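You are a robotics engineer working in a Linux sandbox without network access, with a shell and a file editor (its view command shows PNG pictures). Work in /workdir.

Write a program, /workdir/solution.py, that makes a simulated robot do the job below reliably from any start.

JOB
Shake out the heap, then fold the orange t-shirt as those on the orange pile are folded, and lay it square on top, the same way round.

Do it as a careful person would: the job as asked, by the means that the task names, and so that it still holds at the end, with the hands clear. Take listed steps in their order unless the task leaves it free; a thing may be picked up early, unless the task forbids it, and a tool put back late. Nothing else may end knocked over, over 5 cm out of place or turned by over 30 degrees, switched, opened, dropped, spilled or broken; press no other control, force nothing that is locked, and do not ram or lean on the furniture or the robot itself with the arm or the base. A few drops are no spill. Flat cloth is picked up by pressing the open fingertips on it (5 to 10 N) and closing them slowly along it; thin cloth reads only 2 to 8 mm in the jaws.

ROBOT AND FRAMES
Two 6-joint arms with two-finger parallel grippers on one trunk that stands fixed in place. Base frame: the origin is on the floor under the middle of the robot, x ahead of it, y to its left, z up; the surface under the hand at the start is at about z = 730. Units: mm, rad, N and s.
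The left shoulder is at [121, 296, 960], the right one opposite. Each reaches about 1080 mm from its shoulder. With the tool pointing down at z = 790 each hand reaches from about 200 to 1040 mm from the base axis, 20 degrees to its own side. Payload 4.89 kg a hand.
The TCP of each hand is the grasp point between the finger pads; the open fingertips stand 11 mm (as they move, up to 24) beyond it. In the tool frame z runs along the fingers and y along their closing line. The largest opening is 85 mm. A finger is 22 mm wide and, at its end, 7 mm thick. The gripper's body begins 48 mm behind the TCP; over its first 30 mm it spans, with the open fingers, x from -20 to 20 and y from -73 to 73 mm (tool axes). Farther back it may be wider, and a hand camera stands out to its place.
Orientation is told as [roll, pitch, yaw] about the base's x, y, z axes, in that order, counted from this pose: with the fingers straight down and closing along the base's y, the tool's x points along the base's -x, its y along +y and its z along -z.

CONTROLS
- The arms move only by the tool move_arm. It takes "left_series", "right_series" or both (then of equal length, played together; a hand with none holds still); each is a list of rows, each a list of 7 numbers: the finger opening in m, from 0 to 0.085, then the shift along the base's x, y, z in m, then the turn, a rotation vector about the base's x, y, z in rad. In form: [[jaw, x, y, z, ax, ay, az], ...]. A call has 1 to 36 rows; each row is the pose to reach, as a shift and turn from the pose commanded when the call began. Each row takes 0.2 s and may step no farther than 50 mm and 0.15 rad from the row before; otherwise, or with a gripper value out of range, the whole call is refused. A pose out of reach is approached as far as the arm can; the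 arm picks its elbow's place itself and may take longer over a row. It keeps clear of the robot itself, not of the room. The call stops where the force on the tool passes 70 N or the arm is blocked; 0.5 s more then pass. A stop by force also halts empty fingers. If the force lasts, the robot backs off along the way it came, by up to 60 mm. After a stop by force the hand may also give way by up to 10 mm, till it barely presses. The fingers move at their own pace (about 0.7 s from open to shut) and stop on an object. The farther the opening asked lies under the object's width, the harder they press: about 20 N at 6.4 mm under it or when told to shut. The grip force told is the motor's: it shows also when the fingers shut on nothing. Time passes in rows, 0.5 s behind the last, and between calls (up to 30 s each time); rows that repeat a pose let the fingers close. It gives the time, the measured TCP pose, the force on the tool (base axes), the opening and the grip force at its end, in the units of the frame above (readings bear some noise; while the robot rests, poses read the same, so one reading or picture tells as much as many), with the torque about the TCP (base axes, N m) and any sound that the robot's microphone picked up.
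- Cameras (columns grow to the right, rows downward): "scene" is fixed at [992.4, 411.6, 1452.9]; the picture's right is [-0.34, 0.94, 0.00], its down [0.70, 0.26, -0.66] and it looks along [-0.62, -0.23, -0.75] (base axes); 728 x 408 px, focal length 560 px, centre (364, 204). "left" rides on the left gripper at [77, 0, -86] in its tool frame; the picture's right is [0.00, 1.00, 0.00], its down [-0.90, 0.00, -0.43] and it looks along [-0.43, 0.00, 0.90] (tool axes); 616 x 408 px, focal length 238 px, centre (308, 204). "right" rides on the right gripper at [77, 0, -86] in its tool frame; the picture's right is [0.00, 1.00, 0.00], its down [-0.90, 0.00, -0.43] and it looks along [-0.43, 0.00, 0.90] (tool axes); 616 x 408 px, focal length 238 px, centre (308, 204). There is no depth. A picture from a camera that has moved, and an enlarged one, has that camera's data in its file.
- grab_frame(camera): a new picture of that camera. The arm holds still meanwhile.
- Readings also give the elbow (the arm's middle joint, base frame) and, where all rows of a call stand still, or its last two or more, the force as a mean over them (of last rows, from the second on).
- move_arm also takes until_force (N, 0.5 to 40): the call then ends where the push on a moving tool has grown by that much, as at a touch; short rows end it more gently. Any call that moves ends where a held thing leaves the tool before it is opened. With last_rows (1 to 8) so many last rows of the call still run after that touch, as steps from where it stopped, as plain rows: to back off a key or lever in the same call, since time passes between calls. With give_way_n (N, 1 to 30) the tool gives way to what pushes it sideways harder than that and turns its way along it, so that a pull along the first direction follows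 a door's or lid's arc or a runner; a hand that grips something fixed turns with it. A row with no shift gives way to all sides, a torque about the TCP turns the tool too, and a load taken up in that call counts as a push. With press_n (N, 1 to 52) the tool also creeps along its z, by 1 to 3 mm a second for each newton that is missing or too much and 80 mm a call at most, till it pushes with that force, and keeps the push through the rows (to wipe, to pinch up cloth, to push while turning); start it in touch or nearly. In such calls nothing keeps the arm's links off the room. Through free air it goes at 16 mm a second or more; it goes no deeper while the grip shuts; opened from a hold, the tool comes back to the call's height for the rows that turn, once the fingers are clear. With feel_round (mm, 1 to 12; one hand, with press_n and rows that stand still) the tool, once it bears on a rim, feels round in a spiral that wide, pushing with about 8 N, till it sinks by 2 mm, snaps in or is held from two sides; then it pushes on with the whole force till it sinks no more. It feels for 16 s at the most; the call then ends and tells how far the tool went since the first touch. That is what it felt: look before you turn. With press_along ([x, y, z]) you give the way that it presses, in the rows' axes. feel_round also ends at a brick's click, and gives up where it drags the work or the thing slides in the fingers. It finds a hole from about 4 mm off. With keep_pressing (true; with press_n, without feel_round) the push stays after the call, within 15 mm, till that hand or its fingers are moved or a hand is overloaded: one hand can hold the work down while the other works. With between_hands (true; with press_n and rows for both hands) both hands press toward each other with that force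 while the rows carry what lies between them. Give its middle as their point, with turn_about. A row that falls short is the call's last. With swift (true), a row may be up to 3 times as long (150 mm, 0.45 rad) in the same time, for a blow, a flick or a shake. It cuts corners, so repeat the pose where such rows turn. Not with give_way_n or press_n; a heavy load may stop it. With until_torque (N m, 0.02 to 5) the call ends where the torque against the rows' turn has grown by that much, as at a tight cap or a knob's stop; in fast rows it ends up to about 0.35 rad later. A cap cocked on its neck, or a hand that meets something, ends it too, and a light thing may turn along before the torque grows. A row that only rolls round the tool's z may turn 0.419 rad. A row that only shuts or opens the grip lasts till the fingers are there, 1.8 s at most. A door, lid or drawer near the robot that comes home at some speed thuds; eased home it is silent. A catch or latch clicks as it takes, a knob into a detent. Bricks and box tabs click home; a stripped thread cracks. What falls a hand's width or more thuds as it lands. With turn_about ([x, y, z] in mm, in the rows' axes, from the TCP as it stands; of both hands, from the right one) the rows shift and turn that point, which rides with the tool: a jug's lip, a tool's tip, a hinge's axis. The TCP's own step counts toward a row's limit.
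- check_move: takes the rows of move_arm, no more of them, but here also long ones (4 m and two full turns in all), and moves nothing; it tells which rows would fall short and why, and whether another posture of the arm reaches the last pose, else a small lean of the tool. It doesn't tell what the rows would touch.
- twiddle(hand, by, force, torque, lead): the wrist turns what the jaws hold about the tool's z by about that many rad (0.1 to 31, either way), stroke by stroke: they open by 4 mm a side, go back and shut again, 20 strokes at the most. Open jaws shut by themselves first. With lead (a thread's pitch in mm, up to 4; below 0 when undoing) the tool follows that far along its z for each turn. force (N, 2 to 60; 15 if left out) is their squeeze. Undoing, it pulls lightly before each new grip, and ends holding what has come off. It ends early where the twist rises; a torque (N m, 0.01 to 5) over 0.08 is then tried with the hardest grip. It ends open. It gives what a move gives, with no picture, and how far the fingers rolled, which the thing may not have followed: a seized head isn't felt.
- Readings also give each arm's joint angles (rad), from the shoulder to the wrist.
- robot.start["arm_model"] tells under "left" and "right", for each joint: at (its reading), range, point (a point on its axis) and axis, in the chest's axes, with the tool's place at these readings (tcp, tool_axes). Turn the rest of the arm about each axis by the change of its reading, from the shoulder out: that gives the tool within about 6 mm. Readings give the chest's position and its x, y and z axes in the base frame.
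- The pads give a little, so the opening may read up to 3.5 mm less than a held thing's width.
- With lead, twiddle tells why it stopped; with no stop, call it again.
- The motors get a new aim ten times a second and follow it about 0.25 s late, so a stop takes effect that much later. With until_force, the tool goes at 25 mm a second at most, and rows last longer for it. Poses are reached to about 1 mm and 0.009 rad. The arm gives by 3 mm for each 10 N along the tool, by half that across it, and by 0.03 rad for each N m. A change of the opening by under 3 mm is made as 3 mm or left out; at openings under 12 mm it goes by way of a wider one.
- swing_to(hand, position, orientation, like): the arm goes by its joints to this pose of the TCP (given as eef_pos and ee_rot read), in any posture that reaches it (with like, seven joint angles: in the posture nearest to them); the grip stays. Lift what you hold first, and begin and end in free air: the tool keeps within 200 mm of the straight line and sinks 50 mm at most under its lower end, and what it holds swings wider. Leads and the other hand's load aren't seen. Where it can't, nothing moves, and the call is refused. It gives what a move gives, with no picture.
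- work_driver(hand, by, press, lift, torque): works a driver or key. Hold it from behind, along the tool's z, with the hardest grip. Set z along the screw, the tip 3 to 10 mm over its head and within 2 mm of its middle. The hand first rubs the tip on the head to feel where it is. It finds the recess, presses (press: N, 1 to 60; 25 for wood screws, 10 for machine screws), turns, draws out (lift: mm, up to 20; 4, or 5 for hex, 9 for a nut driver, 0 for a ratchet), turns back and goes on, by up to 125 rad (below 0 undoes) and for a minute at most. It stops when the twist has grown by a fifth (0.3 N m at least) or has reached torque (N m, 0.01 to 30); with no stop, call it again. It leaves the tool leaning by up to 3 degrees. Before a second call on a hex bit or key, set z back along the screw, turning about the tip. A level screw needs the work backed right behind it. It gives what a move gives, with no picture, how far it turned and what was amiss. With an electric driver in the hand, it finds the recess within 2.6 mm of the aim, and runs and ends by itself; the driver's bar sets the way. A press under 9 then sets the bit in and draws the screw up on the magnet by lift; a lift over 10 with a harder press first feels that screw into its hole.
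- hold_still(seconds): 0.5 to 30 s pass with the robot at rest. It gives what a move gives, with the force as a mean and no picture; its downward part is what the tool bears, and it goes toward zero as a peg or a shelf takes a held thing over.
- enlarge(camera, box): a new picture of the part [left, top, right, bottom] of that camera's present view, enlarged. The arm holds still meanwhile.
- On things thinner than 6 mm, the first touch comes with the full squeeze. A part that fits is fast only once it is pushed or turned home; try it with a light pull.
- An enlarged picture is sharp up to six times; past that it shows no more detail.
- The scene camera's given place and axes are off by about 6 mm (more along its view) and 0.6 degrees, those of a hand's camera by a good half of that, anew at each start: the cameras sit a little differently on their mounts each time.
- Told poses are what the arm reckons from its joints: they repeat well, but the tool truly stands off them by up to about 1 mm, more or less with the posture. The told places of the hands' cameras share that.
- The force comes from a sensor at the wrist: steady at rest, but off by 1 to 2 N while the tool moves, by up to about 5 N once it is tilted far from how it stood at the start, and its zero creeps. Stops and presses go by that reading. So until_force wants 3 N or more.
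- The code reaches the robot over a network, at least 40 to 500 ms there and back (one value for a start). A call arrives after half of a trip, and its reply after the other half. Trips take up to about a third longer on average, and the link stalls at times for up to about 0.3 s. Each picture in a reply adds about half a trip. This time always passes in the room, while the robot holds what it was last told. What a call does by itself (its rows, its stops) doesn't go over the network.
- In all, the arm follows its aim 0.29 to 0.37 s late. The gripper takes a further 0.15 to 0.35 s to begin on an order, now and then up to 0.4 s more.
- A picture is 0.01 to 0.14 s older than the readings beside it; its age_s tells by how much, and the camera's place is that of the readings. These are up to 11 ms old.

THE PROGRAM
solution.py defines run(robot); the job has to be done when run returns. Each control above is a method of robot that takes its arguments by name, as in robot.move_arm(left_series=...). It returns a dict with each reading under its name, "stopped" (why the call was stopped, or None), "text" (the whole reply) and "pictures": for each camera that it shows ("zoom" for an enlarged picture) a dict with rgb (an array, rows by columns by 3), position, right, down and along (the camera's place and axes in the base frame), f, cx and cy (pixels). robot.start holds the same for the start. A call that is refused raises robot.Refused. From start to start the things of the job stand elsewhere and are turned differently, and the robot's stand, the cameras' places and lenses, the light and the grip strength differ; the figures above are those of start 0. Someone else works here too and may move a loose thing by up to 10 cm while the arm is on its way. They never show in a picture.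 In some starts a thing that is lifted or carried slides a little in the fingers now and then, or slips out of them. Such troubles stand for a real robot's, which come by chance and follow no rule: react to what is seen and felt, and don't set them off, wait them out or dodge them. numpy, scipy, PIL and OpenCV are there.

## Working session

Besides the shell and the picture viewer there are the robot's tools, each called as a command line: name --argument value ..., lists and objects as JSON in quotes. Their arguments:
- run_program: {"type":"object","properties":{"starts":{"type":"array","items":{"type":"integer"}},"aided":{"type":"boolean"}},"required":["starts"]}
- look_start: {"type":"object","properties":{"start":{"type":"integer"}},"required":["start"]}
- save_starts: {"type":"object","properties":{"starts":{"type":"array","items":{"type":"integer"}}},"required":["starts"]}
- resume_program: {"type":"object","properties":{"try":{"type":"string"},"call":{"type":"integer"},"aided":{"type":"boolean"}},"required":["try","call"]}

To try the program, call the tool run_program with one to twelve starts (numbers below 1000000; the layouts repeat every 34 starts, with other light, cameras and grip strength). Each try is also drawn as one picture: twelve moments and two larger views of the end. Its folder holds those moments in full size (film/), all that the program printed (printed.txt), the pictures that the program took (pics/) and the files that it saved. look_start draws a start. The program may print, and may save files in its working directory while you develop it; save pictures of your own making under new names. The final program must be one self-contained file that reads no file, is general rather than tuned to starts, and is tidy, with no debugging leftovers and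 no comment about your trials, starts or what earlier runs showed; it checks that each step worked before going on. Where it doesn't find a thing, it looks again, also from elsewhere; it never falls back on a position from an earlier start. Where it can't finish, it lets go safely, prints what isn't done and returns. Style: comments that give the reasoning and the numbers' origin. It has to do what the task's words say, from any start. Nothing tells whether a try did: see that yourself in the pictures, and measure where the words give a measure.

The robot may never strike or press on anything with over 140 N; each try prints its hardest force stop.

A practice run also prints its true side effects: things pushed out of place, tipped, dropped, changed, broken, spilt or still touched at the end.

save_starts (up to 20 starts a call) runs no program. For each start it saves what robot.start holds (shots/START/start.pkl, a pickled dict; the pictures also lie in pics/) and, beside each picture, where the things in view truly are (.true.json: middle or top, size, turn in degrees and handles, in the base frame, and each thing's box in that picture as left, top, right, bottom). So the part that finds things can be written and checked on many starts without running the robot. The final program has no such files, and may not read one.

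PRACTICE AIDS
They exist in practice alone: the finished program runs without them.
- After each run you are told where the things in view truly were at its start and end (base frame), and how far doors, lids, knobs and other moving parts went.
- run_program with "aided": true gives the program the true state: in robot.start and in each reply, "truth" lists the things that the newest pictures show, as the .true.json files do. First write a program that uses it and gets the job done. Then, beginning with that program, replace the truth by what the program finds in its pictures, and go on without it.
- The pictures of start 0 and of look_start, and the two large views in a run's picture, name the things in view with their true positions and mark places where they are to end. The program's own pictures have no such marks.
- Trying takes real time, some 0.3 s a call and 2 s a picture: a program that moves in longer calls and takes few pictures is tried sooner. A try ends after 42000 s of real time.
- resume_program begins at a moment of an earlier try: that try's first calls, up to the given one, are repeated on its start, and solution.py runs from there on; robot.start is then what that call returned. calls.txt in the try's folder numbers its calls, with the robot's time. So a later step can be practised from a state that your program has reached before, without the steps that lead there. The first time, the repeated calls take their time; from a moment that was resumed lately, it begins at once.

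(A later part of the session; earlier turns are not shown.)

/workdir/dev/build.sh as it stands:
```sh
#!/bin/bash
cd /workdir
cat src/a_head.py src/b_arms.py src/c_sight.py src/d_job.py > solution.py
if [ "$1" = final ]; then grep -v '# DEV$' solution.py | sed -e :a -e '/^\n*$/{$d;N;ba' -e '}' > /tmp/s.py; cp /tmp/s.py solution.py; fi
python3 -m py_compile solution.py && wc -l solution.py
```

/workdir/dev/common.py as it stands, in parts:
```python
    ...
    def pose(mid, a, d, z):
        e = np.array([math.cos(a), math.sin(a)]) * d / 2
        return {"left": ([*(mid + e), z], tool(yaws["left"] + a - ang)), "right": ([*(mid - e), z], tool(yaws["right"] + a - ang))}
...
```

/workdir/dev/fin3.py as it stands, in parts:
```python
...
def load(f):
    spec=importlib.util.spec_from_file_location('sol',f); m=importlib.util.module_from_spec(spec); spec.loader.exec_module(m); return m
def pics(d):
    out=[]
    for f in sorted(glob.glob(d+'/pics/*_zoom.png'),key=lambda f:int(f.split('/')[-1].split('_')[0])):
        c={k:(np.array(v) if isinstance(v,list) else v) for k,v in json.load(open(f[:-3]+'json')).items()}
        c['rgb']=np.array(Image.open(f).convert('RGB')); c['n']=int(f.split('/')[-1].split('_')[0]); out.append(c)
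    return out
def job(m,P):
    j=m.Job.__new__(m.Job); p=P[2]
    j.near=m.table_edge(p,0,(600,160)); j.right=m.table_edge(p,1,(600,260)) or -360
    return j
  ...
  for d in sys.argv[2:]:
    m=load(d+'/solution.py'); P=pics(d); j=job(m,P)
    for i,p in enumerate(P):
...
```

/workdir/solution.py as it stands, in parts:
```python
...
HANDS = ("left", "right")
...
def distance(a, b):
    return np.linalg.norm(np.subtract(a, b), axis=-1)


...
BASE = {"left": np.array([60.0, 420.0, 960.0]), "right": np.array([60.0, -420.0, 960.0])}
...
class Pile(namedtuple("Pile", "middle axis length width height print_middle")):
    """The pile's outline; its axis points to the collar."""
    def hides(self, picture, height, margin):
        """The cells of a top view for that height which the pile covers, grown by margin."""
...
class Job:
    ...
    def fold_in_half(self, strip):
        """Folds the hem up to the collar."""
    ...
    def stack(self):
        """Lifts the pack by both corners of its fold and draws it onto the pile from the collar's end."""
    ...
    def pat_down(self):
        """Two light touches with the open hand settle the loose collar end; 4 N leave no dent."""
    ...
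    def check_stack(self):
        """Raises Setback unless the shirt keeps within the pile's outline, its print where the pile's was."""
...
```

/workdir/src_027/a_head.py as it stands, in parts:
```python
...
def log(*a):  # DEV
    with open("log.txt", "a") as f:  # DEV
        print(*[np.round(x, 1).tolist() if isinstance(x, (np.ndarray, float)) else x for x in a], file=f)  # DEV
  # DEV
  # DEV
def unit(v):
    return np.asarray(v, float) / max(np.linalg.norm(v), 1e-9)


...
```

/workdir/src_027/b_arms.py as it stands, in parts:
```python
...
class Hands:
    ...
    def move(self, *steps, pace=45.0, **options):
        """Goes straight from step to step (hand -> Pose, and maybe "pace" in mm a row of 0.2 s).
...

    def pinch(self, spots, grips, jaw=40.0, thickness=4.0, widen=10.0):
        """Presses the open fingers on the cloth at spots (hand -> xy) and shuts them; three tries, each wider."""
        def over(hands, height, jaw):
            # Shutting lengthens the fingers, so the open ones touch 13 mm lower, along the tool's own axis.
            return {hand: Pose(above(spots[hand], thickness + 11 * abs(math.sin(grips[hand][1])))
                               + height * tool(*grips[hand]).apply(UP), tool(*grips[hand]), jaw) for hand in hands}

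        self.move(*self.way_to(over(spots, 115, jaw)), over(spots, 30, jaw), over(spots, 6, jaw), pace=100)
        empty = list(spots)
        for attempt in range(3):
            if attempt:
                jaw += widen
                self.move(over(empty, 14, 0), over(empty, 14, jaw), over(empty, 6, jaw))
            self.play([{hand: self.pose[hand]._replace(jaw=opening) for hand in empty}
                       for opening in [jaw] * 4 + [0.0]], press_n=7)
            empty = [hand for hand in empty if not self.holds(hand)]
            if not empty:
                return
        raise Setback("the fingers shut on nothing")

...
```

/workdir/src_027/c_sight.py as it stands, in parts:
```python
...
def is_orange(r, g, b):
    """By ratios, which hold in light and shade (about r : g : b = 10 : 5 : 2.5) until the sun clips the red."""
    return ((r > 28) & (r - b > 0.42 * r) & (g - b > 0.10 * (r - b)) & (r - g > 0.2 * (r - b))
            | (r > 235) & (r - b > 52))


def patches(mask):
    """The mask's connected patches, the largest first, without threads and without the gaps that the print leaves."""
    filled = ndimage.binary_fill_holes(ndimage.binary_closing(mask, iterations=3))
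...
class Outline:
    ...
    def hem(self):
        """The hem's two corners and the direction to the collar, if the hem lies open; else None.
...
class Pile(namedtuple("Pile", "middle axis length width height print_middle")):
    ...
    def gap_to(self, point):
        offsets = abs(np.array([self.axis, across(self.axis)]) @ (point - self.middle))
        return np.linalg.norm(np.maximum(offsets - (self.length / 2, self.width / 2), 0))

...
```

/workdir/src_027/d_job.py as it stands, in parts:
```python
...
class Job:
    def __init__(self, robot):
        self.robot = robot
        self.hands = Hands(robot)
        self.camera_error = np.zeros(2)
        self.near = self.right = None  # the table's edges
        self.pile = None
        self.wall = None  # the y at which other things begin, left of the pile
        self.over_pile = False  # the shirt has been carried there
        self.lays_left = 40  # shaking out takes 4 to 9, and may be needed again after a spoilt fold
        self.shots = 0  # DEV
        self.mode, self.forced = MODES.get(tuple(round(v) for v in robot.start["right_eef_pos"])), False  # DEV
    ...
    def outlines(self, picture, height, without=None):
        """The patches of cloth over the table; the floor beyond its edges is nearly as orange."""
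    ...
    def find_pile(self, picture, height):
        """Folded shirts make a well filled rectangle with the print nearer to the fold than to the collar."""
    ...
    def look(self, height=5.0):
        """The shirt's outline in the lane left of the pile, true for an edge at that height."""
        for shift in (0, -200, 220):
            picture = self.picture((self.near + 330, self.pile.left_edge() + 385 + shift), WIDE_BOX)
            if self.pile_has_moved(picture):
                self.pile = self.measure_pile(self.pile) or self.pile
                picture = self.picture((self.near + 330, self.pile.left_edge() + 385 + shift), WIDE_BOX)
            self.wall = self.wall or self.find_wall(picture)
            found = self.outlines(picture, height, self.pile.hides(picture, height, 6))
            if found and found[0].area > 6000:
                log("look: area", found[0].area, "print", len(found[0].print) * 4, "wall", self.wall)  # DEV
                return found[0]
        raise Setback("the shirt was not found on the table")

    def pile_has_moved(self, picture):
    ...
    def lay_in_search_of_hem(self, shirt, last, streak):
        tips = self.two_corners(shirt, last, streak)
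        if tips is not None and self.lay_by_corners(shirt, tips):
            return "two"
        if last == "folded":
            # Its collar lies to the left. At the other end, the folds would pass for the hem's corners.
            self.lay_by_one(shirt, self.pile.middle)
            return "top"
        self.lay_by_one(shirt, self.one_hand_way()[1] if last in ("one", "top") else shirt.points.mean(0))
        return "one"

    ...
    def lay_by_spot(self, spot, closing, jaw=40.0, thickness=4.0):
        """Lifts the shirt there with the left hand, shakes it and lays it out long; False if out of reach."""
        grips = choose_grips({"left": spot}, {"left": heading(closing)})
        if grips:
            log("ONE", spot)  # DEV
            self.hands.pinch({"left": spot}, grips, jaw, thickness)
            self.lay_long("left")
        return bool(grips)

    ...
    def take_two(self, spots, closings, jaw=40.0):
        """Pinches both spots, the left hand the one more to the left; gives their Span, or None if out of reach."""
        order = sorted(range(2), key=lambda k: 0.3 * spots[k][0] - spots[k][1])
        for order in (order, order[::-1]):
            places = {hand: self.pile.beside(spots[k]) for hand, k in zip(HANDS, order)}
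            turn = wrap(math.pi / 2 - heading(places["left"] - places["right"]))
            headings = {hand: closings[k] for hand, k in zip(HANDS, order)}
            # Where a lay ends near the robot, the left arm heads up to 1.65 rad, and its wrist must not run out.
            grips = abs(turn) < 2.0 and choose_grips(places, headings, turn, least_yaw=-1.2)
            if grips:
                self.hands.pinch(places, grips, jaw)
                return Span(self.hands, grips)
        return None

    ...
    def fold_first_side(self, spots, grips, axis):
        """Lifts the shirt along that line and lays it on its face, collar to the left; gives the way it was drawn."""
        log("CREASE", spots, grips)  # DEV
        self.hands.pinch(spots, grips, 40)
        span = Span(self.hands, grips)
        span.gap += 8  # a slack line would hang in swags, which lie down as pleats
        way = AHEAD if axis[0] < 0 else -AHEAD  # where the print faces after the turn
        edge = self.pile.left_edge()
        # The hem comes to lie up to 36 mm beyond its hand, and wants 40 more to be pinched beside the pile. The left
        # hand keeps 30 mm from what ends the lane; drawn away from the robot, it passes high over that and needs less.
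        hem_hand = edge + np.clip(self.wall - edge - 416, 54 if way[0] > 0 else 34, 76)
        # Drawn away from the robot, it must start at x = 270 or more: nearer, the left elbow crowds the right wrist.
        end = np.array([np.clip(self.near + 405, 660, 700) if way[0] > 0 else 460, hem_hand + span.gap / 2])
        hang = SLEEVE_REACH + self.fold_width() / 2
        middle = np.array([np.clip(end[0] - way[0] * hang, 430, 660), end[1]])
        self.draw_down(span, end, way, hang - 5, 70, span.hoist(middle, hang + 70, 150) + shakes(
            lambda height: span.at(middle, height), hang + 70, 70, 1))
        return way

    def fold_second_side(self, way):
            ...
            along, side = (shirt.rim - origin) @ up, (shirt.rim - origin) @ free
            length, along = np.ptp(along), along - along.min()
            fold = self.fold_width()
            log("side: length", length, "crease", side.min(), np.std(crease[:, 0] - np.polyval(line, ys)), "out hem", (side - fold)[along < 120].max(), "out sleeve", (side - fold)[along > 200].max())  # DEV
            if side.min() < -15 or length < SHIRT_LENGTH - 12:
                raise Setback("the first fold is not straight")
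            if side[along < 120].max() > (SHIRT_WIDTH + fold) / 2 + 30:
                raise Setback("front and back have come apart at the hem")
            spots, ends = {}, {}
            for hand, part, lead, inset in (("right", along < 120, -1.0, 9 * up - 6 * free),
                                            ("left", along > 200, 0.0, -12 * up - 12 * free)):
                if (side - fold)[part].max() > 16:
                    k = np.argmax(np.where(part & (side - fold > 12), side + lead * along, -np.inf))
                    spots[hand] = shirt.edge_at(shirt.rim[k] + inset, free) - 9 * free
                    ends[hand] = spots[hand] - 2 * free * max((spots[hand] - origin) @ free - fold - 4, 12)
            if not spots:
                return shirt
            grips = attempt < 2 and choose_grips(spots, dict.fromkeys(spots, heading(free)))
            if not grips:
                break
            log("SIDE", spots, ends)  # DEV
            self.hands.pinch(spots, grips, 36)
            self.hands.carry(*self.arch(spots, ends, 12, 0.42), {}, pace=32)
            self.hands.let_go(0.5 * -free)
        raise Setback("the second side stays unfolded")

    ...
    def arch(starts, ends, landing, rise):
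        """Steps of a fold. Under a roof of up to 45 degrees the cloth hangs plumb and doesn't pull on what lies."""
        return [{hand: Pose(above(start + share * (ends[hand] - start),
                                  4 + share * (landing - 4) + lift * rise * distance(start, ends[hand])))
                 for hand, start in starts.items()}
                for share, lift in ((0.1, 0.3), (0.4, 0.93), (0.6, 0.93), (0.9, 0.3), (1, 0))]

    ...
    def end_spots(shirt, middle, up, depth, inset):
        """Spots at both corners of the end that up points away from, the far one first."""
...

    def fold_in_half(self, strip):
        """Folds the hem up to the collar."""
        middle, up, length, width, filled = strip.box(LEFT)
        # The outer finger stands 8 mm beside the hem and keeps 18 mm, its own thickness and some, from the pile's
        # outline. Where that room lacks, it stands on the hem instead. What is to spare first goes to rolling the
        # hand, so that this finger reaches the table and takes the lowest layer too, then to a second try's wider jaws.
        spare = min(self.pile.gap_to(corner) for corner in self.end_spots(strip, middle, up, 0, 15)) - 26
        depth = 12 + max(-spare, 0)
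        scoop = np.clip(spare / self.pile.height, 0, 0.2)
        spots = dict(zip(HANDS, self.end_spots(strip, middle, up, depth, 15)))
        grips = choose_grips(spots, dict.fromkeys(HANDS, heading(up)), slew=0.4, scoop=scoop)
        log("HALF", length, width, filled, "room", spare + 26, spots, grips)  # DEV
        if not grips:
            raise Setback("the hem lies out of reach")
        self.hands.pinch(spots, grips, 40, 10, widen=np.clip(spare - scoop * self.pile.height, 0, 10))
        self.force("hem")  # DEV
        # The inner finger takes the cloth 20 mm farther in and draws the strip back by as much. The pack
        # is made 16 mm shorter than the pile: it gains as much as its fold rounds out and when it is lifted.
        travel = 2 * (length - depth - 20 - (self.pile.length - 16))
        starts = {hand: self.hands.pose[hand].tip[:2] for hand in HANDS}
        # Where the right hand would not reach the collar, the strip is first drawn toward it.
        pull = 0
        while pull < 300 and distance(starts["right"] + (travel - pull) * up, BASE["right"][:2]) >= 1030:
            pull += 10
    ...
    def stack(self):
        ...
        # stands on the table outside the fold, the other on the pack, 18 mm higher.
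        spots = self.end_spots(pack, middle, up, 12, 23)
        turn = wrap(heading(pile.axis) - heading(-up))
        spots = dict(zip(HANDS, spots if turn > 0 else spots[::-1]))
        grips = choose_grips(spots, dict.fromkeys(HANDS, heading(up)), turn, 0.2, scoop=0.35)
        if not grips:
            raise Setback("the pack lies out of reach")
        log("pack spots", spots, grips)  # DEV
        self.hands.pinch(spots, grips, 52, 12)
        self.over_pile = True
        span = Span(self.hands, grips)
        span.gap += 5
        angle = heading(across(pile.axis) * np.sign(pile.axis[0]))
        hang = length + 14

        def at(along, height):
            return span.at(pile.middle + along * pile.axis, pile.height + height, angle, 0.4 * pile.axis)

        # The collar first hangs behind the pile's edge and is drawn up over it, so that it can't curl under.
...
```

View /workdir/view/a.png

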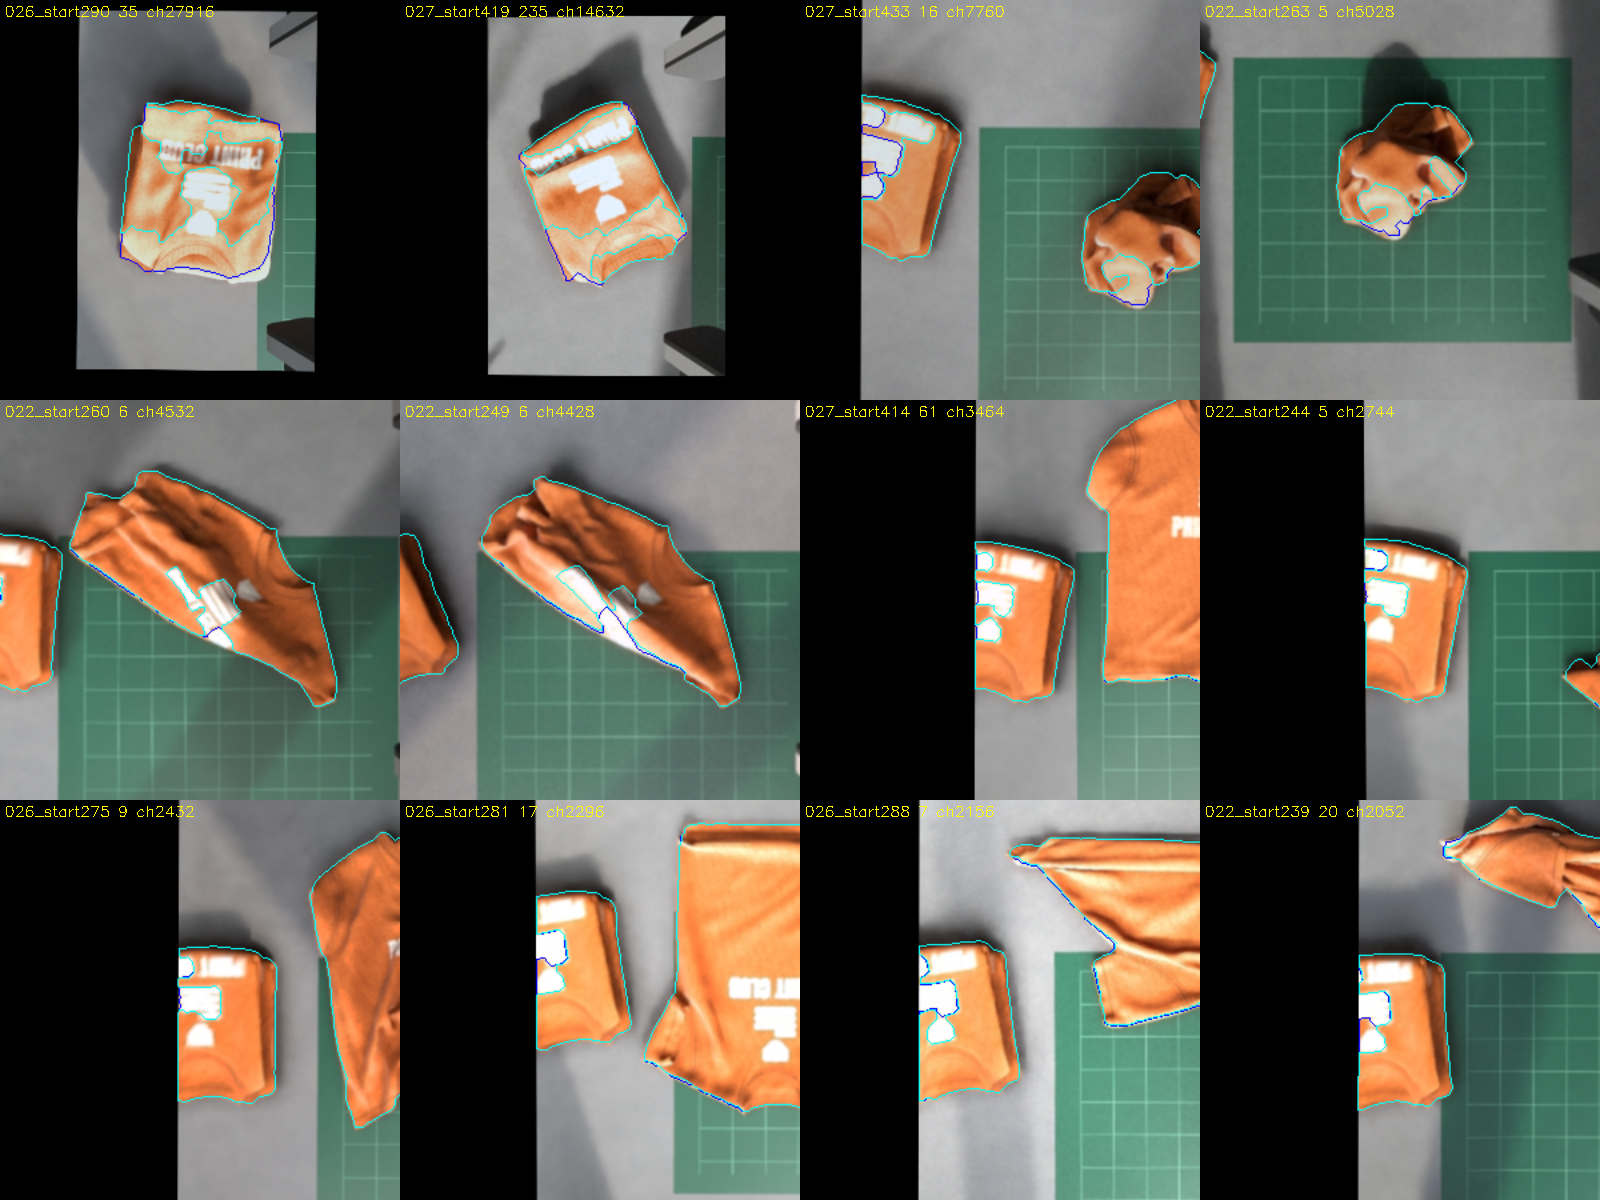

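```bash
cd /workdir; diff -r src src_027 | head -5; python3 - <<'E'
import re
def sub(path, pairs):
    s=open(path).read()
    for a,b in pairs:
        assert s.count(a)==1,(path,a,s.count(a))
        s=s.replace(a,b)
    open(path,'w').write(s)

sub('src/c_sight.py',[(
'''    """By ratios, which hold in light and shade (about r : g : b = 10 : 5 : 2.5) until the sun clips the red."""
    return ((r > 28) & (r - b > 0.42 * r) & (g - b > 0.10 * (r - b)) & (r - g > 0.2 * (r - b))
            | (r > 235) & (r - b > 52))
''',
'''    """By ratios, which hold in light and shade (about r : g : b = 10 : 5 : 2.5) until the sun clips the red.

    Cameras clip at 230 to 255. The cloth then pales toward yellow, whereas the print's blurred edges are pinkish.
    """
    return ((r > 28) & (r - b > 0.42 * r) & (g - b > 0.10 * (r - b)) & (r - g > 0.2 * (r - b))
            | (r > 235) & (r - b > 52) | (r > 205) & (r - b > 34) & (g - b > 0.5 * (r - b)))
''')])

sub('src/b_arms.py',[(
'''    def pinch(self, spots, grips, jaw=40.0, thickness=4.0, widen=10.0):
        """Presses the open fingers on the cloth at spots (hand -> xy) and shuts them; three tries, each wider."""
''',
'''    def pinch(self, spots, grips, middle, jaw=40.0, thickness=4.0):
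        """Presses the open fingers on the cloth at spots (hand -> xy) and shuts them; gives the spots that held.

        Seen at a slant, an edge may be misplaced by 10 mm. So each of two more tries goes 6 mm toward the cloth's
        middle, with jaws 10 mm wider: the outer finger then stands where it stood.
        """
'''),(
'''                jaw += widen
                self.move(over(empty, 14, 0), over(empty, 14, jaw), over(empty, 6, jaw))
''',
'''                lifted = over(empty, 14, 0)
                spots = {**spots, **{hand: spots[hand] + 6 * unit(middle - spots[hand]) for hand in empty}}
                jaw += 10
                self.move(lifted, over(empty, 14, jaw), over(empty, 6, jaw))
'''),(
'''            if not empty:
                return
''','''            if not empty:
                return spots
''')])

sub('src/d_job.py',[
('''        self.over_pile = False  # the shirt has been carried there
''','''        self.shirt_middle = None  # where it was last seen or laid
        self.over_pile = False  # the shirt has been carried there
'''),
('''"wall", self.wall)  # DEV
                return found[0]
''','''"wall", self.wall)  # DEV
                self.shirt_middle = found[0].points.mean(0)
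                return found[0]
'''),
('''last in ("one", "top") else shirt.points.mean(0))''','''last in ("one", "top") else self.shirt_middle)'''),
('''self.hands.pinch({"left": spot}, grips, jaw, thickness)''','''self.hands.pinch({"left": spot}, grips, self.shirt_middle, jaw, thickness)'''),
('''self.hands.pinch(places, grips, jaw)''','''self.hands.pinch(places, grips, self.shirt_middle, jaw)'''),
('''        self.hands.pinch(spots, grips, 40)
''','''        self.hands.pinch(spots, grips, self.shirt_middle)
'''),
('''            spots, ends = {}, {}
''','''            spots = {}
'''),
('''                    ends[hand] = spots[hand] - 2 * free * max((spots[hand] - origin) @ free - fold - 4, 12)
''',''),
('''            log("SIDE", spots, ends)  # DEV
            self.hands.pinch(spots, grips, 36)
''','''            log("SIDE", spots)  # DEV
            spots = self.hands.pinch(spots, grips, self.shirt_middle, 36)
            ends = {hand: spot - 2 * free * max((spot - origin) @ free - fold - 4, 12) for hand, spot in spots.items()}
'''),
('''        self.hands.pinch(spots, grips, 52, 12)
        self.over_pile = True
''','''        self.hands.pinch(spots, grips, self.shirt_middle, 52, 12)
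        self.shirt_middle, self.over_pile = pile.middle, True
'''),
('''        # The outer finger stands 8 mm beside the hem and keeps 18 mm, its own thickness and some, from the pile's
        # outline. Where that room lacks, it stands on the hem instead. What is to spare first goes to rolling the
        # hand, so that this finger reaches the table and takes the lowest layer too, then to a second try's wider jaws.
        spare = min(self.pile.gap_to(corner) for corner in self.end_spots(strip, middle, up, 0, 15)) - 26
        depth = 12 + max(-spare, 0)
''','''        # Seen at a slant, the hem's outline lies about 6 mm beyond the cloth. The outer finger stands 3 mm beside that
        # and keeps 18 mm, its own thickness and some, from the pile's. Where that room lacks, it stands on the hem.
        # What is to spare goes to rolling the hand, so that this finger reaches the table and takes the lowest layer.
        spare = min(self.pile.gap_to(corner) for corner in self.end_spots(strip, middle, up, 0, 15)) - 21
        depth = 17 + max(-spare, 0)
'''),
('"room", spare + 26','"room", spare + 21'),
('''        self.hands.pinch(spots, grips, 40, 10, widen=np.clip(spare - scoop * self.pile.height, 0, 10))
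''','''        held = self.hands.pinch(spots, grips, self.shirt_middle, 40, 10)
'''),
])
E
grep -n "fold_in_half" -A42 src/d_job.py | sed -n 1,42p; grep -h -A4 "^HALF" runs/022_*/log.txt runs/026_*/log.txt >/dev/null; python3 - <<'E'
import glob,re
for d in sorted(glob.glob('/workdir/runs/022_*')+glob.glob('/workdir/runs/026_*')):
    L=open(d+'/log.txt').read().split('\n')
    for i,l in enumerate(L):
        if l.startswith('survey'): sv=re.search(r'length=np.float64\(([\d.]+)',l).group(1)[:5]
        if l.startswith('HALF'):
            pre=[x for x in L[:i] if x.startswith('picture')][-1]
            rest=L[i:i+30]; tr=[x for x in rest if x.startswith('travel')]; pk=[x for x in rest if x.startswith('PACK')]
            if tr and pk:
                k=rest.index(pk[0]); post=[x for x in rest[:k] if x.startswith('picture')][-1]
                a,b=(eval(x[x.index('['):])[0] for x in (pre,post))
                pull=float(tr[0].split()[3])
                print(d[-12:],'pile',sv,l[:32],tr[0],pk[0],'neck moved + pull %.0f'%(b[1][1]-a[1][1]+pull),'hem-neck',[round(c[1]-b[1][1]) for c in b[0][:2]])
E
```

```text
Only in src_027: solution.py
431:    def fold_in_half(self, strip):
432-        """Folds the hem up to the collar."""
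433-        middle, up, length, width, filled = strip.box(LEFT)
434-        # Seen at a slant, the hem's outline lies about 6 mm beyond the cloth. The outer finger stands 3 mm beside that
435-        # and keeps 18 mm, its own thickness and some, from the pile's. Where that room lacks, it stands on the hem.
436-        # What is to spare goes to rolling the hand, so that this finger reaches the table and takes the lowest layer.
437-        spare = min(self.pile.gap_to(corner) for corner in self.end_spots(strip, middle, up, 0, 15)) - 21
438-        depth = 17 + max(-spare, 0)
439-        scoop = np.clip(spare / self.pile.height, 0, 0.2)
440-        spots = dict(zip(HANDS, self.end_spots(strip, middle, up, depth, 15)))
441-        grips = choose_grips(spots, dict.fromkeys(HANDS, heading(up)), slew=0.4, scoop=scoop)
442-        log("HALF", length, width, filled, "room", spare + 21, spots, grips)  # DEV
443-        if not grips:
444-            raise Setback("the hem lies out of reach")
445-        held = self.hands.pinch(spots, grips, self.shirt_middle, 40, 10)
446-        self.force("hem")  # DEV
447-        # The inner finger takes the cloth 20 mm farther in and draws the strip back by as much. The pack
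448-        # is made 16 mm shorter than the pile: it gains as much as its fold rounds out and when it is lifted.
449-        travel = 2 * (length - depth - 20 - (self.pile.length - 16))
450-        starts = {hand: self.hands.pose[hand].tip[:2] for hand in HANDS}
451-        # Where the right hand would not reach the collar, the strip is first drawn toward it.
452-        pull = 0
453-        while pull < 300 and distance(starts["right"] + (travel - pull) * up, BASE["right"][:2]) >= 1030:
454-            pull += 10
455-        steps = self.arch({hand: start - pull * up for hand, start in starts.items()},
456-                          {hand: start + (travel - pull) * up for hand, start in starts.items()}, 24, 0.42)
457-        if pull:
458-            # Dragged from 160 mm up, the strip doesn't rub on the pile; its sag (a catenary) takes up 76 mm.
459-            steps[:1] = [{hand: Pose(above(start + shift * up, height)) for hand, start in starts.items()}
460-                         for shift, height in ((max(18 - pull, 0), 60), (76 - pull, 160))]
461-        steps[0] = {hand: pose._replace(rot=tool(*grips[hand][:2])) for hand, pose in steps[0].items()}  # unrolled
462-        log("travel", travel, "pull", pull)  # DEV
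463-        self.hands.carry(*steps, {}, pace=38)
464-        self.hands.let_go(0.5 * up)
465-
466-    # ------------------------------------------------------------ stacking
467-
468-    def stack(self):
469-        """Lifts the pack by both corners of its fold and draws it onto the pile from the collar's end."""
470-        self.pile = self.measure_pile(self.pile) or self.pile
471-        pack = self.look(14)
472-        pile = self.pile
022_start239 pile 218.4 HALF 446.0 164.0 0.9 room 25.5 { travel 431.1 pull 150 PACK 227.0 169.1 0.9 neck moved + pull 29 hem-neck [-16, -15]
022_start244 pile 222.2 HALF 446.0 170.0 0.9 room 35.1 { travel 423.4 pull 30 PACK 218.6 175.9 0.9 neck moved + pull 20 hem-neck [13, 2]
022_start255 pile 223.8 HALF 450.9 171.3 0.9 room 20.0 { travel 430.0 pull 160 PACK 232.6 174.1 0.9 neck moved + pull 11 hem-neck [26, 3]
022_start263 pile 221.7 HALF 446.7 174.6 0.9 room 32.3 { travel 426.0 pull 10 PACK 220.3 177.2 0.9 neck moved + pull 14 hem-neck [-10, -21]
026_start274 pile 219.9 HALF 449.2 170.1 0.9 room 22.0 { travel 426.5 pull 140 PACK 223.9 173.0 0.9 neck moved + pull 14 hem-neck [6, 13]
026_start288 pile 220.9 HALF 440.4 165.7 0.9 room 29.8 { travel 406.9 pull 60 PACK 216.3 166.2 0.9 neck moved + pull 21 hem-neck [0, -1]
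026_start290 pile 221.7 HALF 447.8 173.3 0.9 room 17.8 { travel 420.1 pull 130 PACK 230.0 189.0 0.9 neck moved + pull 8 hem-neck [28, -25]
026_start290 pile 221.7 HALF 449.0 200.2 0.9 room 26.6 { travel 377.3 pull 80 PACK 250.0 202.0 0.9 neck moved + pull 25 hem-neck [-45, -76]
026_start290 pile 221.7 HALF 443.1 187.3 0.9 room 27.5 { travel 375.3 pull 80 PACK 238.0 190.0 0.9 neck moved + pull 22 hem-neck [-38, -38]
026_start290 pile 221.7 HALF 448.9 194.3 0.9 room 23.1 { travel 386.0 pull 90 PACK 242.0 204.0 0.9 neck moved + pull 18 hem-neck [-28, -75]
026_start296 pile 220.9 HALF 446.0 176.0 0.9 room 28.8 { travel 418.2 pull 70 PACK 223.5 181.3 0.9 neck moved + pull 17 hem-neck [14, 5]
```

```bash
cd /workdir; python3 - <<'E'
s=open('src/d_job.py').read()
a=s.index("        # The inner finger takes the cloth 20 mm farther in"); b=s.index("        if pull:\n")
s=s[:a]+'''        # The hands mirror their spots in a line one pile's length from the collar, whose outline lies 4 mm too far out.
        line = middle + (length / 2 - 4 - self.pile.length) * up
        travel = {hand: 2 * ((line - middle) @ up + length / 2 - depth - (held[hand] - spots[hand]) @ up) * up
                  for hand in HANDS}
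        starts = {hand: self.hands.pose[hand].tip[:2] for hand in HANDS}
        # Where the right hand would not reach the collar, the strip is first drawn toward it.
        pull = 0
        while pull < 300 and distance(ends["right"] - pull * up, BASE["right"][:2]) >= 1030:
            pull += 10
        steps = self.arch({hand: starts[hand] - pull * up for hand in HANDS},
                          {hand: ends[hand] - pull * up for hand in HANDS}, 24, 0.42)
'''+s[b:]
a=s.index("        line = middle + (length / 2 - 4"); b=s.index("        # Where the right hand would not reach the collar")
s=s[:a]+'''        to_fold = {hand: length - 4 - self.pile.length - depth - (held[hand] - spots[hand]) @ up for hand in HANDS}
        starts = {hand: self.hands.pose[hand].tip[:2] for hand in HANDS}
        ends = {hand: starts[hand] + 2 * to_fold[hand] * up for hand in HANDS}
'''+s[b:]
s=s.replace("        # The hands mirror their spots in a line one pile's length from the collar, whose outline lies 4 mm too far out.\n",
"        # The fold comes one pile's length from the collar, whose outline lies about 4 mm beyond the cloth.\n")
s=s.replace('log("travel", travel, "pull", pull)','log("travel", 2 * to_fold["left"], "pull", pull, 2 * to_fold["right"])')
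open('src/d_job.py','w').write(s)
E
sed -n 431,468p src/d_job.py; bash dev/build.sh final; awk 'length>120' solution.py; cp solution.py /tmp/new.py; cp src_027/solution.py solution.py
cat > dev/h6.py <<'E'
"""Old against new program on all lane looks and stack pictures: what would be decided differently."""
import sys,pickle; sys.path.insert(0,'/workdir/dev')
from fin3 import *
ms=load('src_027/solution.py'),load('/tmp/new.py')
down=[[],[]]
for d in sorted(sum([glob.glob('runs/%s_*'%r) for r in ('020','022','026','027')],[])):
    P=pics(d) if glob.glob(d+'/pics/*zoom.png') else []
    if not P:
        for f in sorted(glob.glob(d+'/p[0-9]*.pkl')):
            p=pickle.load(open(f,'rb')); p['n']=int(f[-6:-4]); P.append({k:(np.array(v) if isinstance(v,list) and k!='truth' else v) for k,v in p.items()})
    js=[job(m,P) for m in ms]
    if not js[0].near: continue
    piles=[j.find_pile(P[3],41) for j in js]
    if not all(piles): print(d,'pile?',[bool(p) for p in piles]); continue
    df=[round(float(x),1) for x in (piles[1].length-piles[0].length,piles[1].width-piles[0].width,ms[0].distance(piles[0].middle,piles[1].middle),ms[0].distance(piles[0].print_middle,piles[1].print_middle))]
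    if max(map(abs,df))>1: print(d,'pile differs',df)
    for p in P[4:]:
        if p['f']>500: continue
        o=[(j.outlines(p,5,pl.hides(p,5,6)) or [None])[0] for j,pl in zip(js,piles)]
        if not all(o): continue
        if o[0].face_up!=o[1].face_up or abs(o[0].area-o[1].area)>0.025*o[0].area: print(d[5:],p['n'],'area',o[0].area,o[1].area,'print',4*len(o[0].print),4*len(o[1].print),flush=True)
E
time python3 dev/h6.py
```

```text
    def fold_in_half(self, strip):
        """Folds the hem up to the collar."""
        middle, up, length, width, filled = strip.box(LEFT)
        # Seen at a slant, the hem's outline lies about 6 mm beyond the cloth. The outer finger stands 3 mm beside that
        # and keeps 18 mm, its own thickness and some, from the pile's. Where that room lacks, it stands on the hem.
        # What is to spare goes to rolling the hand, so that this finger reaches the table and takes the lowest layer.
        spare = min(self.pile.gap_to(corner) for corner in self.end_spots(strip, middle, up, 0, 15)) - 21
        depth = 17 + max(-spare, 0)
        scoop = np.clip(spare / self.pile.height, 0, 0.2)
        spots = dict(zip(HANDS, self.end_spots(strip, middle, up, depth, 15)))
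        grips = choose_grips(spots, dict.fromkeys(HANDS, heading(up)), slew=0.4, scoop=scoop)
        log("HALF", length, width, filled, "room", spare + 21, spots, grips)  # DEV
        if not grips:
            raise Setback("the hem lies out of reach")
        held = self.hands.pinch(spots, grips, self.shirt_middle, 40, 10)
        self.force("hem")  # DEV
        # The fold comes one pile's length from the collar, whose outline lies about 4 mm beyond the cloth.
        to_fold = {hand: length - 4 - self.pile.length - depth - (held[hand] - spots[hand]) @ up for hand in HANDS}
        starts = {hand: self.hands.pose[hand].tip[:2] for hand in HANDS}
        ends = {hand: starts[hand] + 2 * to_fold[hand] * up for hand in HANDS}
        # Where the right hand would not reach the collar, the strip is first drawn toward it.
        pull = 0
        while pull < 300 and distance(ends["right"] - pull * up, BASE["right"][:2]) >= 1030:
            pull += 10
        steps = self.arch({hand: starts[hand] - pull * up for hand in HANDS},
                          {hand: ends[hand] - pull * up for hand in HANDS}, 24, 0.42)
        if pull:
            # Dragged from 160 mm up, the strip doesn't rub on the pile; its sag (a catenary) takes up 76 mm.
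            steps[:1] = [{hand: Pose(above(start + shift * up, height)) for hand, start in starts.items()}
                         for shift, height in ((max(18 - pull, 0), 60), (76 - pull, 160))]
        steps[0] = {hand: pose._replace(rot=tool(*grips[hand][:2])) for hand, pose in steps[0].items()}  # unrolled
        log("travel", 2 * to_fold["left"], "pull", pull, 2 * to_fold["right"])  # DEV
        self.hands.carry(*steps, {}, pace=38)
        self.hands.let_go(0.5 * up)

    # ------------------------------------------------------------ stacking

    def stack(self):
1098 solution.py
runs/020_start207 pile differs [0.0, 0.0, 0.0, 1.2]
runs/020_start218 pile differs [0.0, 0.0, 0.0, 1.3]
022_start239 5 area 26672.0 27752.0 print 984 472
022_start249 6 area 58400.0 62828.0 print 764 3820
022_start260 6 area 64596.0 69032.0 print 668 4524
022_start263 5 area 22956.0 27984.0 print 176 756
runs/026_start290 pile differs [0.3, 0.8, 0.5, 1.3]
027_start419 16 area 22468.0 24716.0 print 0 196
027_start419 88 area 31152.0 34220.0 print 12 172
027_start419 111 area 50524.0 54584.0 print 56 56
027_start419 119 area 50004.0 51760.0 print 500 560
027_start419 251 area 45280.0 48148.0 print 3464 3944
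027_start433 16 area 24044.0 27508.0 print 180 248
027_start433 25 area 52788.0 54460.0 print 48 0
027_start433 59 area 103604.0 103980.0 print 1248 4
real	3m13.088s
user	3m12.517s
sys	0m3.021s
```

```bash
cd /workdir; sed "s#m=load(d+'/solution.py')#m=load('/tmp/new.py')#" dev/fin3.py > /tmp/fin4.py; python3 /tmp/fin4.py all runs/027_start*; cat > dev/diag2.py <<'E'


def run(robot):
    job = Job(robot)
    job.camera_error = np.array([-2.04856567, 5.97986733])
    job.near, job.right = 250.0, -360.0
    job.pile = Pile(np.array([591.45861816, 67.32001495]), np.array([0.90700897, 0.42111129]), 226.16, 184.3, 41.0, np.array([541.976, 46.472]))
    p = robot.start["pictures"]["zoom"]
    p = dict(p, position=np.array(p["position"]) - [*job.camera_error, 0])
    strip = job.outlines(p, 5, job.pile.hides(p, 5, 6))[0]
    job.shirt_middle = strip.points.mean(0)
    try:
        job.fold_in_half(strip)
        job.stack()
        job.pat_down()
        job.check_stack()
    except Setback as s:
        log("SETBACK", s)
    print("\n".join(l[:200] for l in open("log.txt").read().split("\n")))
E
bash dev/build.sh; cat dev/diag2.py >> solution.py; python3 -m py_compile solution.py
```

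```text
027_start408 103 pile 220x180 overhang far,left,near,right [1.7, -1.9, 7.4, 5.3] shift [11.4, 4.6] bulge 3.3
027_start412 104 pile 220x181 overhang far,left,near,right [-3.6, 2.7, 10.9, 10.5] shift [-1.7, 4.6] bulge 10.4
027_start414 104 pile 221x181 overhang far,left,near,right [0.8, -3.0, 3.3, 17.9] shift [7.0, -2.4] bulge 9.8
027_start419 102 pile 222x180 overhang far,left,near,right [6.7, -0.2, -1.9, 2.4] shift [22.8, 5.4] bulge 6.5
027_start419 235 pile 223x180 overhang far,left,near,right [-2.5, 5.3, 9.8, -1.7] shift [16.1, 6.0] bulge 8.0
027_start419 320 pile 224x180 overhang far,left,near,right [2.0, 7.0, 0.2, 4.6] shift [20.0, 14.8] bulge 9.7
027_start420 103 pile 222x184 overhang far,left,near,right [16.7, -4.2, 6.0, 4.7] shift [19.6, -0.0] bulge 3.2
027_start422 111 pile 220x182 overhang far,left,near,right [-3.3, -2.9, 10.7, -2.9] shift [-0.5, -1.7] bulge 2.6
027_start426 103 pile 217x179 overhang far,left,near,right [17.2, 2.1, -4.5, 1.4] shift [32.3, 8.4] bulge 7.5
027_start427 104 pile 221x181 overhang far,left,near,right [3.4, 12.2, 8.1, -2.9] shift [7.0, 14.3] bulge 12.4
027_start427 192 pile 221x181 overhang far,left,near,right [-3.6, -3.6, 18.5, 4.2] shift [-3.0, 2.2] bulge 8.5
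027_start429 104 pile 219x179 overhang far,left,near,right [12.0, 4.8, -3.8, -3.0] shift [28.2, 14.1] bulge 6.1
027_start433 110 pile 219x179 overhang far,left,near,right [17.9, -3.0, -4.0, 0.1] shift [26.1, 3.3] bulge 2.0
027_start439 109 pile 221x182 overhang far,left,near,right [10.4, -1.0, 4.1, 12.3] shift [13.5, 2.1] bulge 13.9
027_start439 192 pile 221x182 overhang far,left,near,right [9.1, 7.2, 4.1, 0.9] shift [9.3, 7.7] bulge 6.3
1173 solution.py
```

resume_program --try "027_start436" --call 60 --aided true

```text
start 436: the program ran to its end; ended at 215 s after 27 calls; force stops 0; side effects: none; picture: runs/029_start436/film.png
truly, at the start (base frame, mm): orange t-shirt middle [658.0, 376.0, 763.0], its own corners (two of the hem, then the upper outer ends) [[663.0, 420.0, 731.0], [669.0, 365.0, 732.0], [664.0, 260.0, 731.0], [595.0, 403.0, 733.0]], the middle of its top edge [661.0, 343.0, 782.0], 18% lying open; folded orange t-shirt middle [594.0, 69.0, 761.0], turned -66.0 degrees; folded orange t-shirt middle [601.0, 76.0, 740.0], turned -68.0 degrees; round brush middle [452.0, 769.0, 781.0], turned -100.0 degrees; rod oil bottle middle [461.0, 819.0, 786.0], turned -100.0 degrees
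truly, at the end (base frame, mm): orange t-shirt middle [596.0, 68.0, 785.0], its own corners (two of the hem, then the upper outer ends) [[609.0, 147.0, 777.0], [655.0, 25.0, 780.0], [638.0, 98.0, 773.0], [666.0, 73.0, 774.0]], the middle of its top edge [705.0, 121.0, 739.0], 29% lying open; folded orange t-shirt middle [593.0, 70.0, 761.0], turned -65.0 degrees; folded orange t-shirt middle [600.0, 76.0, 740.0], turned -68.0 degrees
dt=2.2 real 22  l [656.0, 509.0, 807.0] o=30.4 r [523.0, 518.0, 805.0] o=29.7
  call 7 t=170.9 dt=2.8 real 2  l [591.0, 91.0, 1136.0] o=85.1 r [350.0, -319.0, 976.0] o=39.9
picture 1 [([[611.0, 469.0, 749.0], [546.0, 480.0, 742.0], [634.0, 453.0, 745.0], [508.0, 450.0, 740.0]], [576.0, 539.0, 732.0], 0.28, 773.0)]
pile? [591.2, 67.6] [0.9, 0.4] 225.9 184.5 90.7 [542.2, 46.5] 4572
  call 9 t=174.2 dt=3.3 real 2  l [580.0, 607.0, 1236.0] o=85.1 r [350.0, -322.0, 976.0] o=39.9
picture 2 [([[611.0, 469.0, 749.0], [546.0, 480.0, 742.0], [634.0, 453.0, 745.0], [508.0, 450.0, 740.0]], [576.0, 539.0, 732.0], 0.28, 773.0)]
look: area 42168.0 print 0 wall 704.0
PACK 249.4 186.5 0.9
pack spots {'left': array([629.00499052, 309.69908016]), 'right': array([502.93258631, 315.70380217])} {'left': (np.float64(-0.06512520761290652), np.float64(-0.20000000000000007), 0.35), 'right': (np
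  call 11 t=178.0 dt=3.8 real 13  l [630.0, 308.0, 747.0] o=52.5 r [503.0, 313.0, 746.0] o=52.5
  call 12 t=182.2 dt=4.2 real 57  l [628.0, 312.0, 740.0] o=5.6 r [506.0, 317.0, 737.0] o=4.0 [1.4, -1.1, 6.5] [-0.2, 0.2, 6.2]
  call 13 t=190.3 dt=8.1 real 98  l [694.0, 185.0, 1068.0] o=5.0 r [747.0, 69.0, 1067.0] o=3.6
  call 14 t=191.5 dt=1.2 real 11  l [694.0, 185.0, 1068.0] o=5.0 r [747.0, 69.0, 1067.0] o=3.6
  call 16 t=195.9 dt=4.4 real 57  l [491.0, 92.0, 786.0] o=5.0 r [544.0, -23.0, 786.0] o=3.6
  call 17 t=198.3 dt=2.4 real 27  l [445.0, 71.0, 841.0] o=43.9 r [497.0, -44.0, 840.0] o=43.6
  call 18 t=201.0 dt=2.7 real 2  l [637.0, 88.0, 812.0] o=79.9 r [349.0, -320.0, 977.0] o=40.3
  call 19 t=203.9 dt=2.9 real 26 stopped in row 7 (left hand): the force on the tool changed by as much as was asked; the c l [637.0, 88.0, 766.0] o=80.5 [0.0, -0.7, 3.7]
  call 20 t=205.3 dt=1.4 real 12  l [604.0, 75.0, 812.0] o=79.9
  call 21 t=208.2 dt=2.9 real 26 stopped in row 7 (left hand): the force on the tool changed by as much as was asked; the c l [605.0, 75.0, 770.0] o=80.5 [-0.2, -0.7, 3.0]
  call 22 t=209.4 dt=1.2 real 14  l [604.0, 74.0, 830.0] o=79.9
  call 23 t=211.2 dt=1.8 real 1  l [591.0, 91.0, 1137.0] o=85.1 r [349.0, -320.0, 977.0] o=40.3
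picture 3 [([[609.0, 147.0, 777.0], [655.0, 25.0, 780.0], [638.0, 98.0, 773.0], [666.0, 73.0, 774.0]], [705.0, 121.0, 739.0], 0.29, 812.0)]
FINAL overhang far, left, near, right [10.4, 7.7, 1.7, 8.5] print shift [52.4, 2.6] bulge 4.1 5360
  call 26 t=214.6 dt=3.4 real 2  l [611.0, 240.0, 967.0] o=85.1
SETBACK the shirt does not lie square on the pile
```

```bash
cd /workdir; cp src_027/solution.py solution.py; head -9 runs/029_start436/printed.txt | cut -c1-260; python3 - <<'E'
import pickle,cv2,numpy as np,glob
d='/workdir/runs/029_start436/'
ims=[pickle.load(open(d+'p%02d.pkl'%k,'rb'))['rgb'] for k in (2,3)]+[pickle.load(open(glob.glob(d+'hang*.pkl')[0],'rb'))['rgb']]+pickle.load(open(glob.glob(d+'views*.pkl')[0],'rb'))
ims=[cv2.resize(i,(616,408)) for i in ims]
while len(ims)%3: ims.append(ims[0]*0)
cv2.imwrite('/workdir/view/a.png',np.vstack([np.hstack(ims[k:k+3]) for k in range(0,len(ims),3)])[...,::-1])
E
```

```text
HALF 448.4 176.1 0.9 room 40.5 {'left': array([648.09971971, 255.19128426]), 'right': array([509.00573312, 258.79324961])} {'left': (np.float64(-0.044663075693391896), np.float64(-0.20000000000000007)
  call 1 t=150.2 dt=2.8 real 2  l [650.0, 254.0, 748.0] o=39.9 r [508.0, 257.0, 748.0] o=39.9
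  call 2 t=154.8 dt=4.6 real 41  l [647.0, 257.0, 735.0] o=0.0 r [511.0, 260.0, 736.0] o=2.3 [0.2, -0.7, 6.0] [-1.5, -0.2, 6.0]
  call 3 t=156.8 dt=2.0 real 19  l [647.0, 260.0, 746.0] o=49.5
  call 4 t=161.0 dt=4.2 real 37  l [645.0, 263.0, 735.0] o=1.7 [1.5, -1.0, 6.4]
travel 391.2 pull 170 402.6
  call 5 t=165.9 dt=4.9 real 51  l [654.0, 484.0, 752.0] o=1.3 r [522.0, 492.0, 751.0] o=1.7
  call 6 t=168.1 dt=2.2 real 22  l [656.0, 509.0, 807.0] o=30.4 r [523.0, 518.0, 805.0] o=29.7
  call 7 t=170.9 dt=2.8 real 2  l [591.0, 91.0, 1136.0] o=85.1 r [350.0, -319.0, 976.0] o=39.9
```

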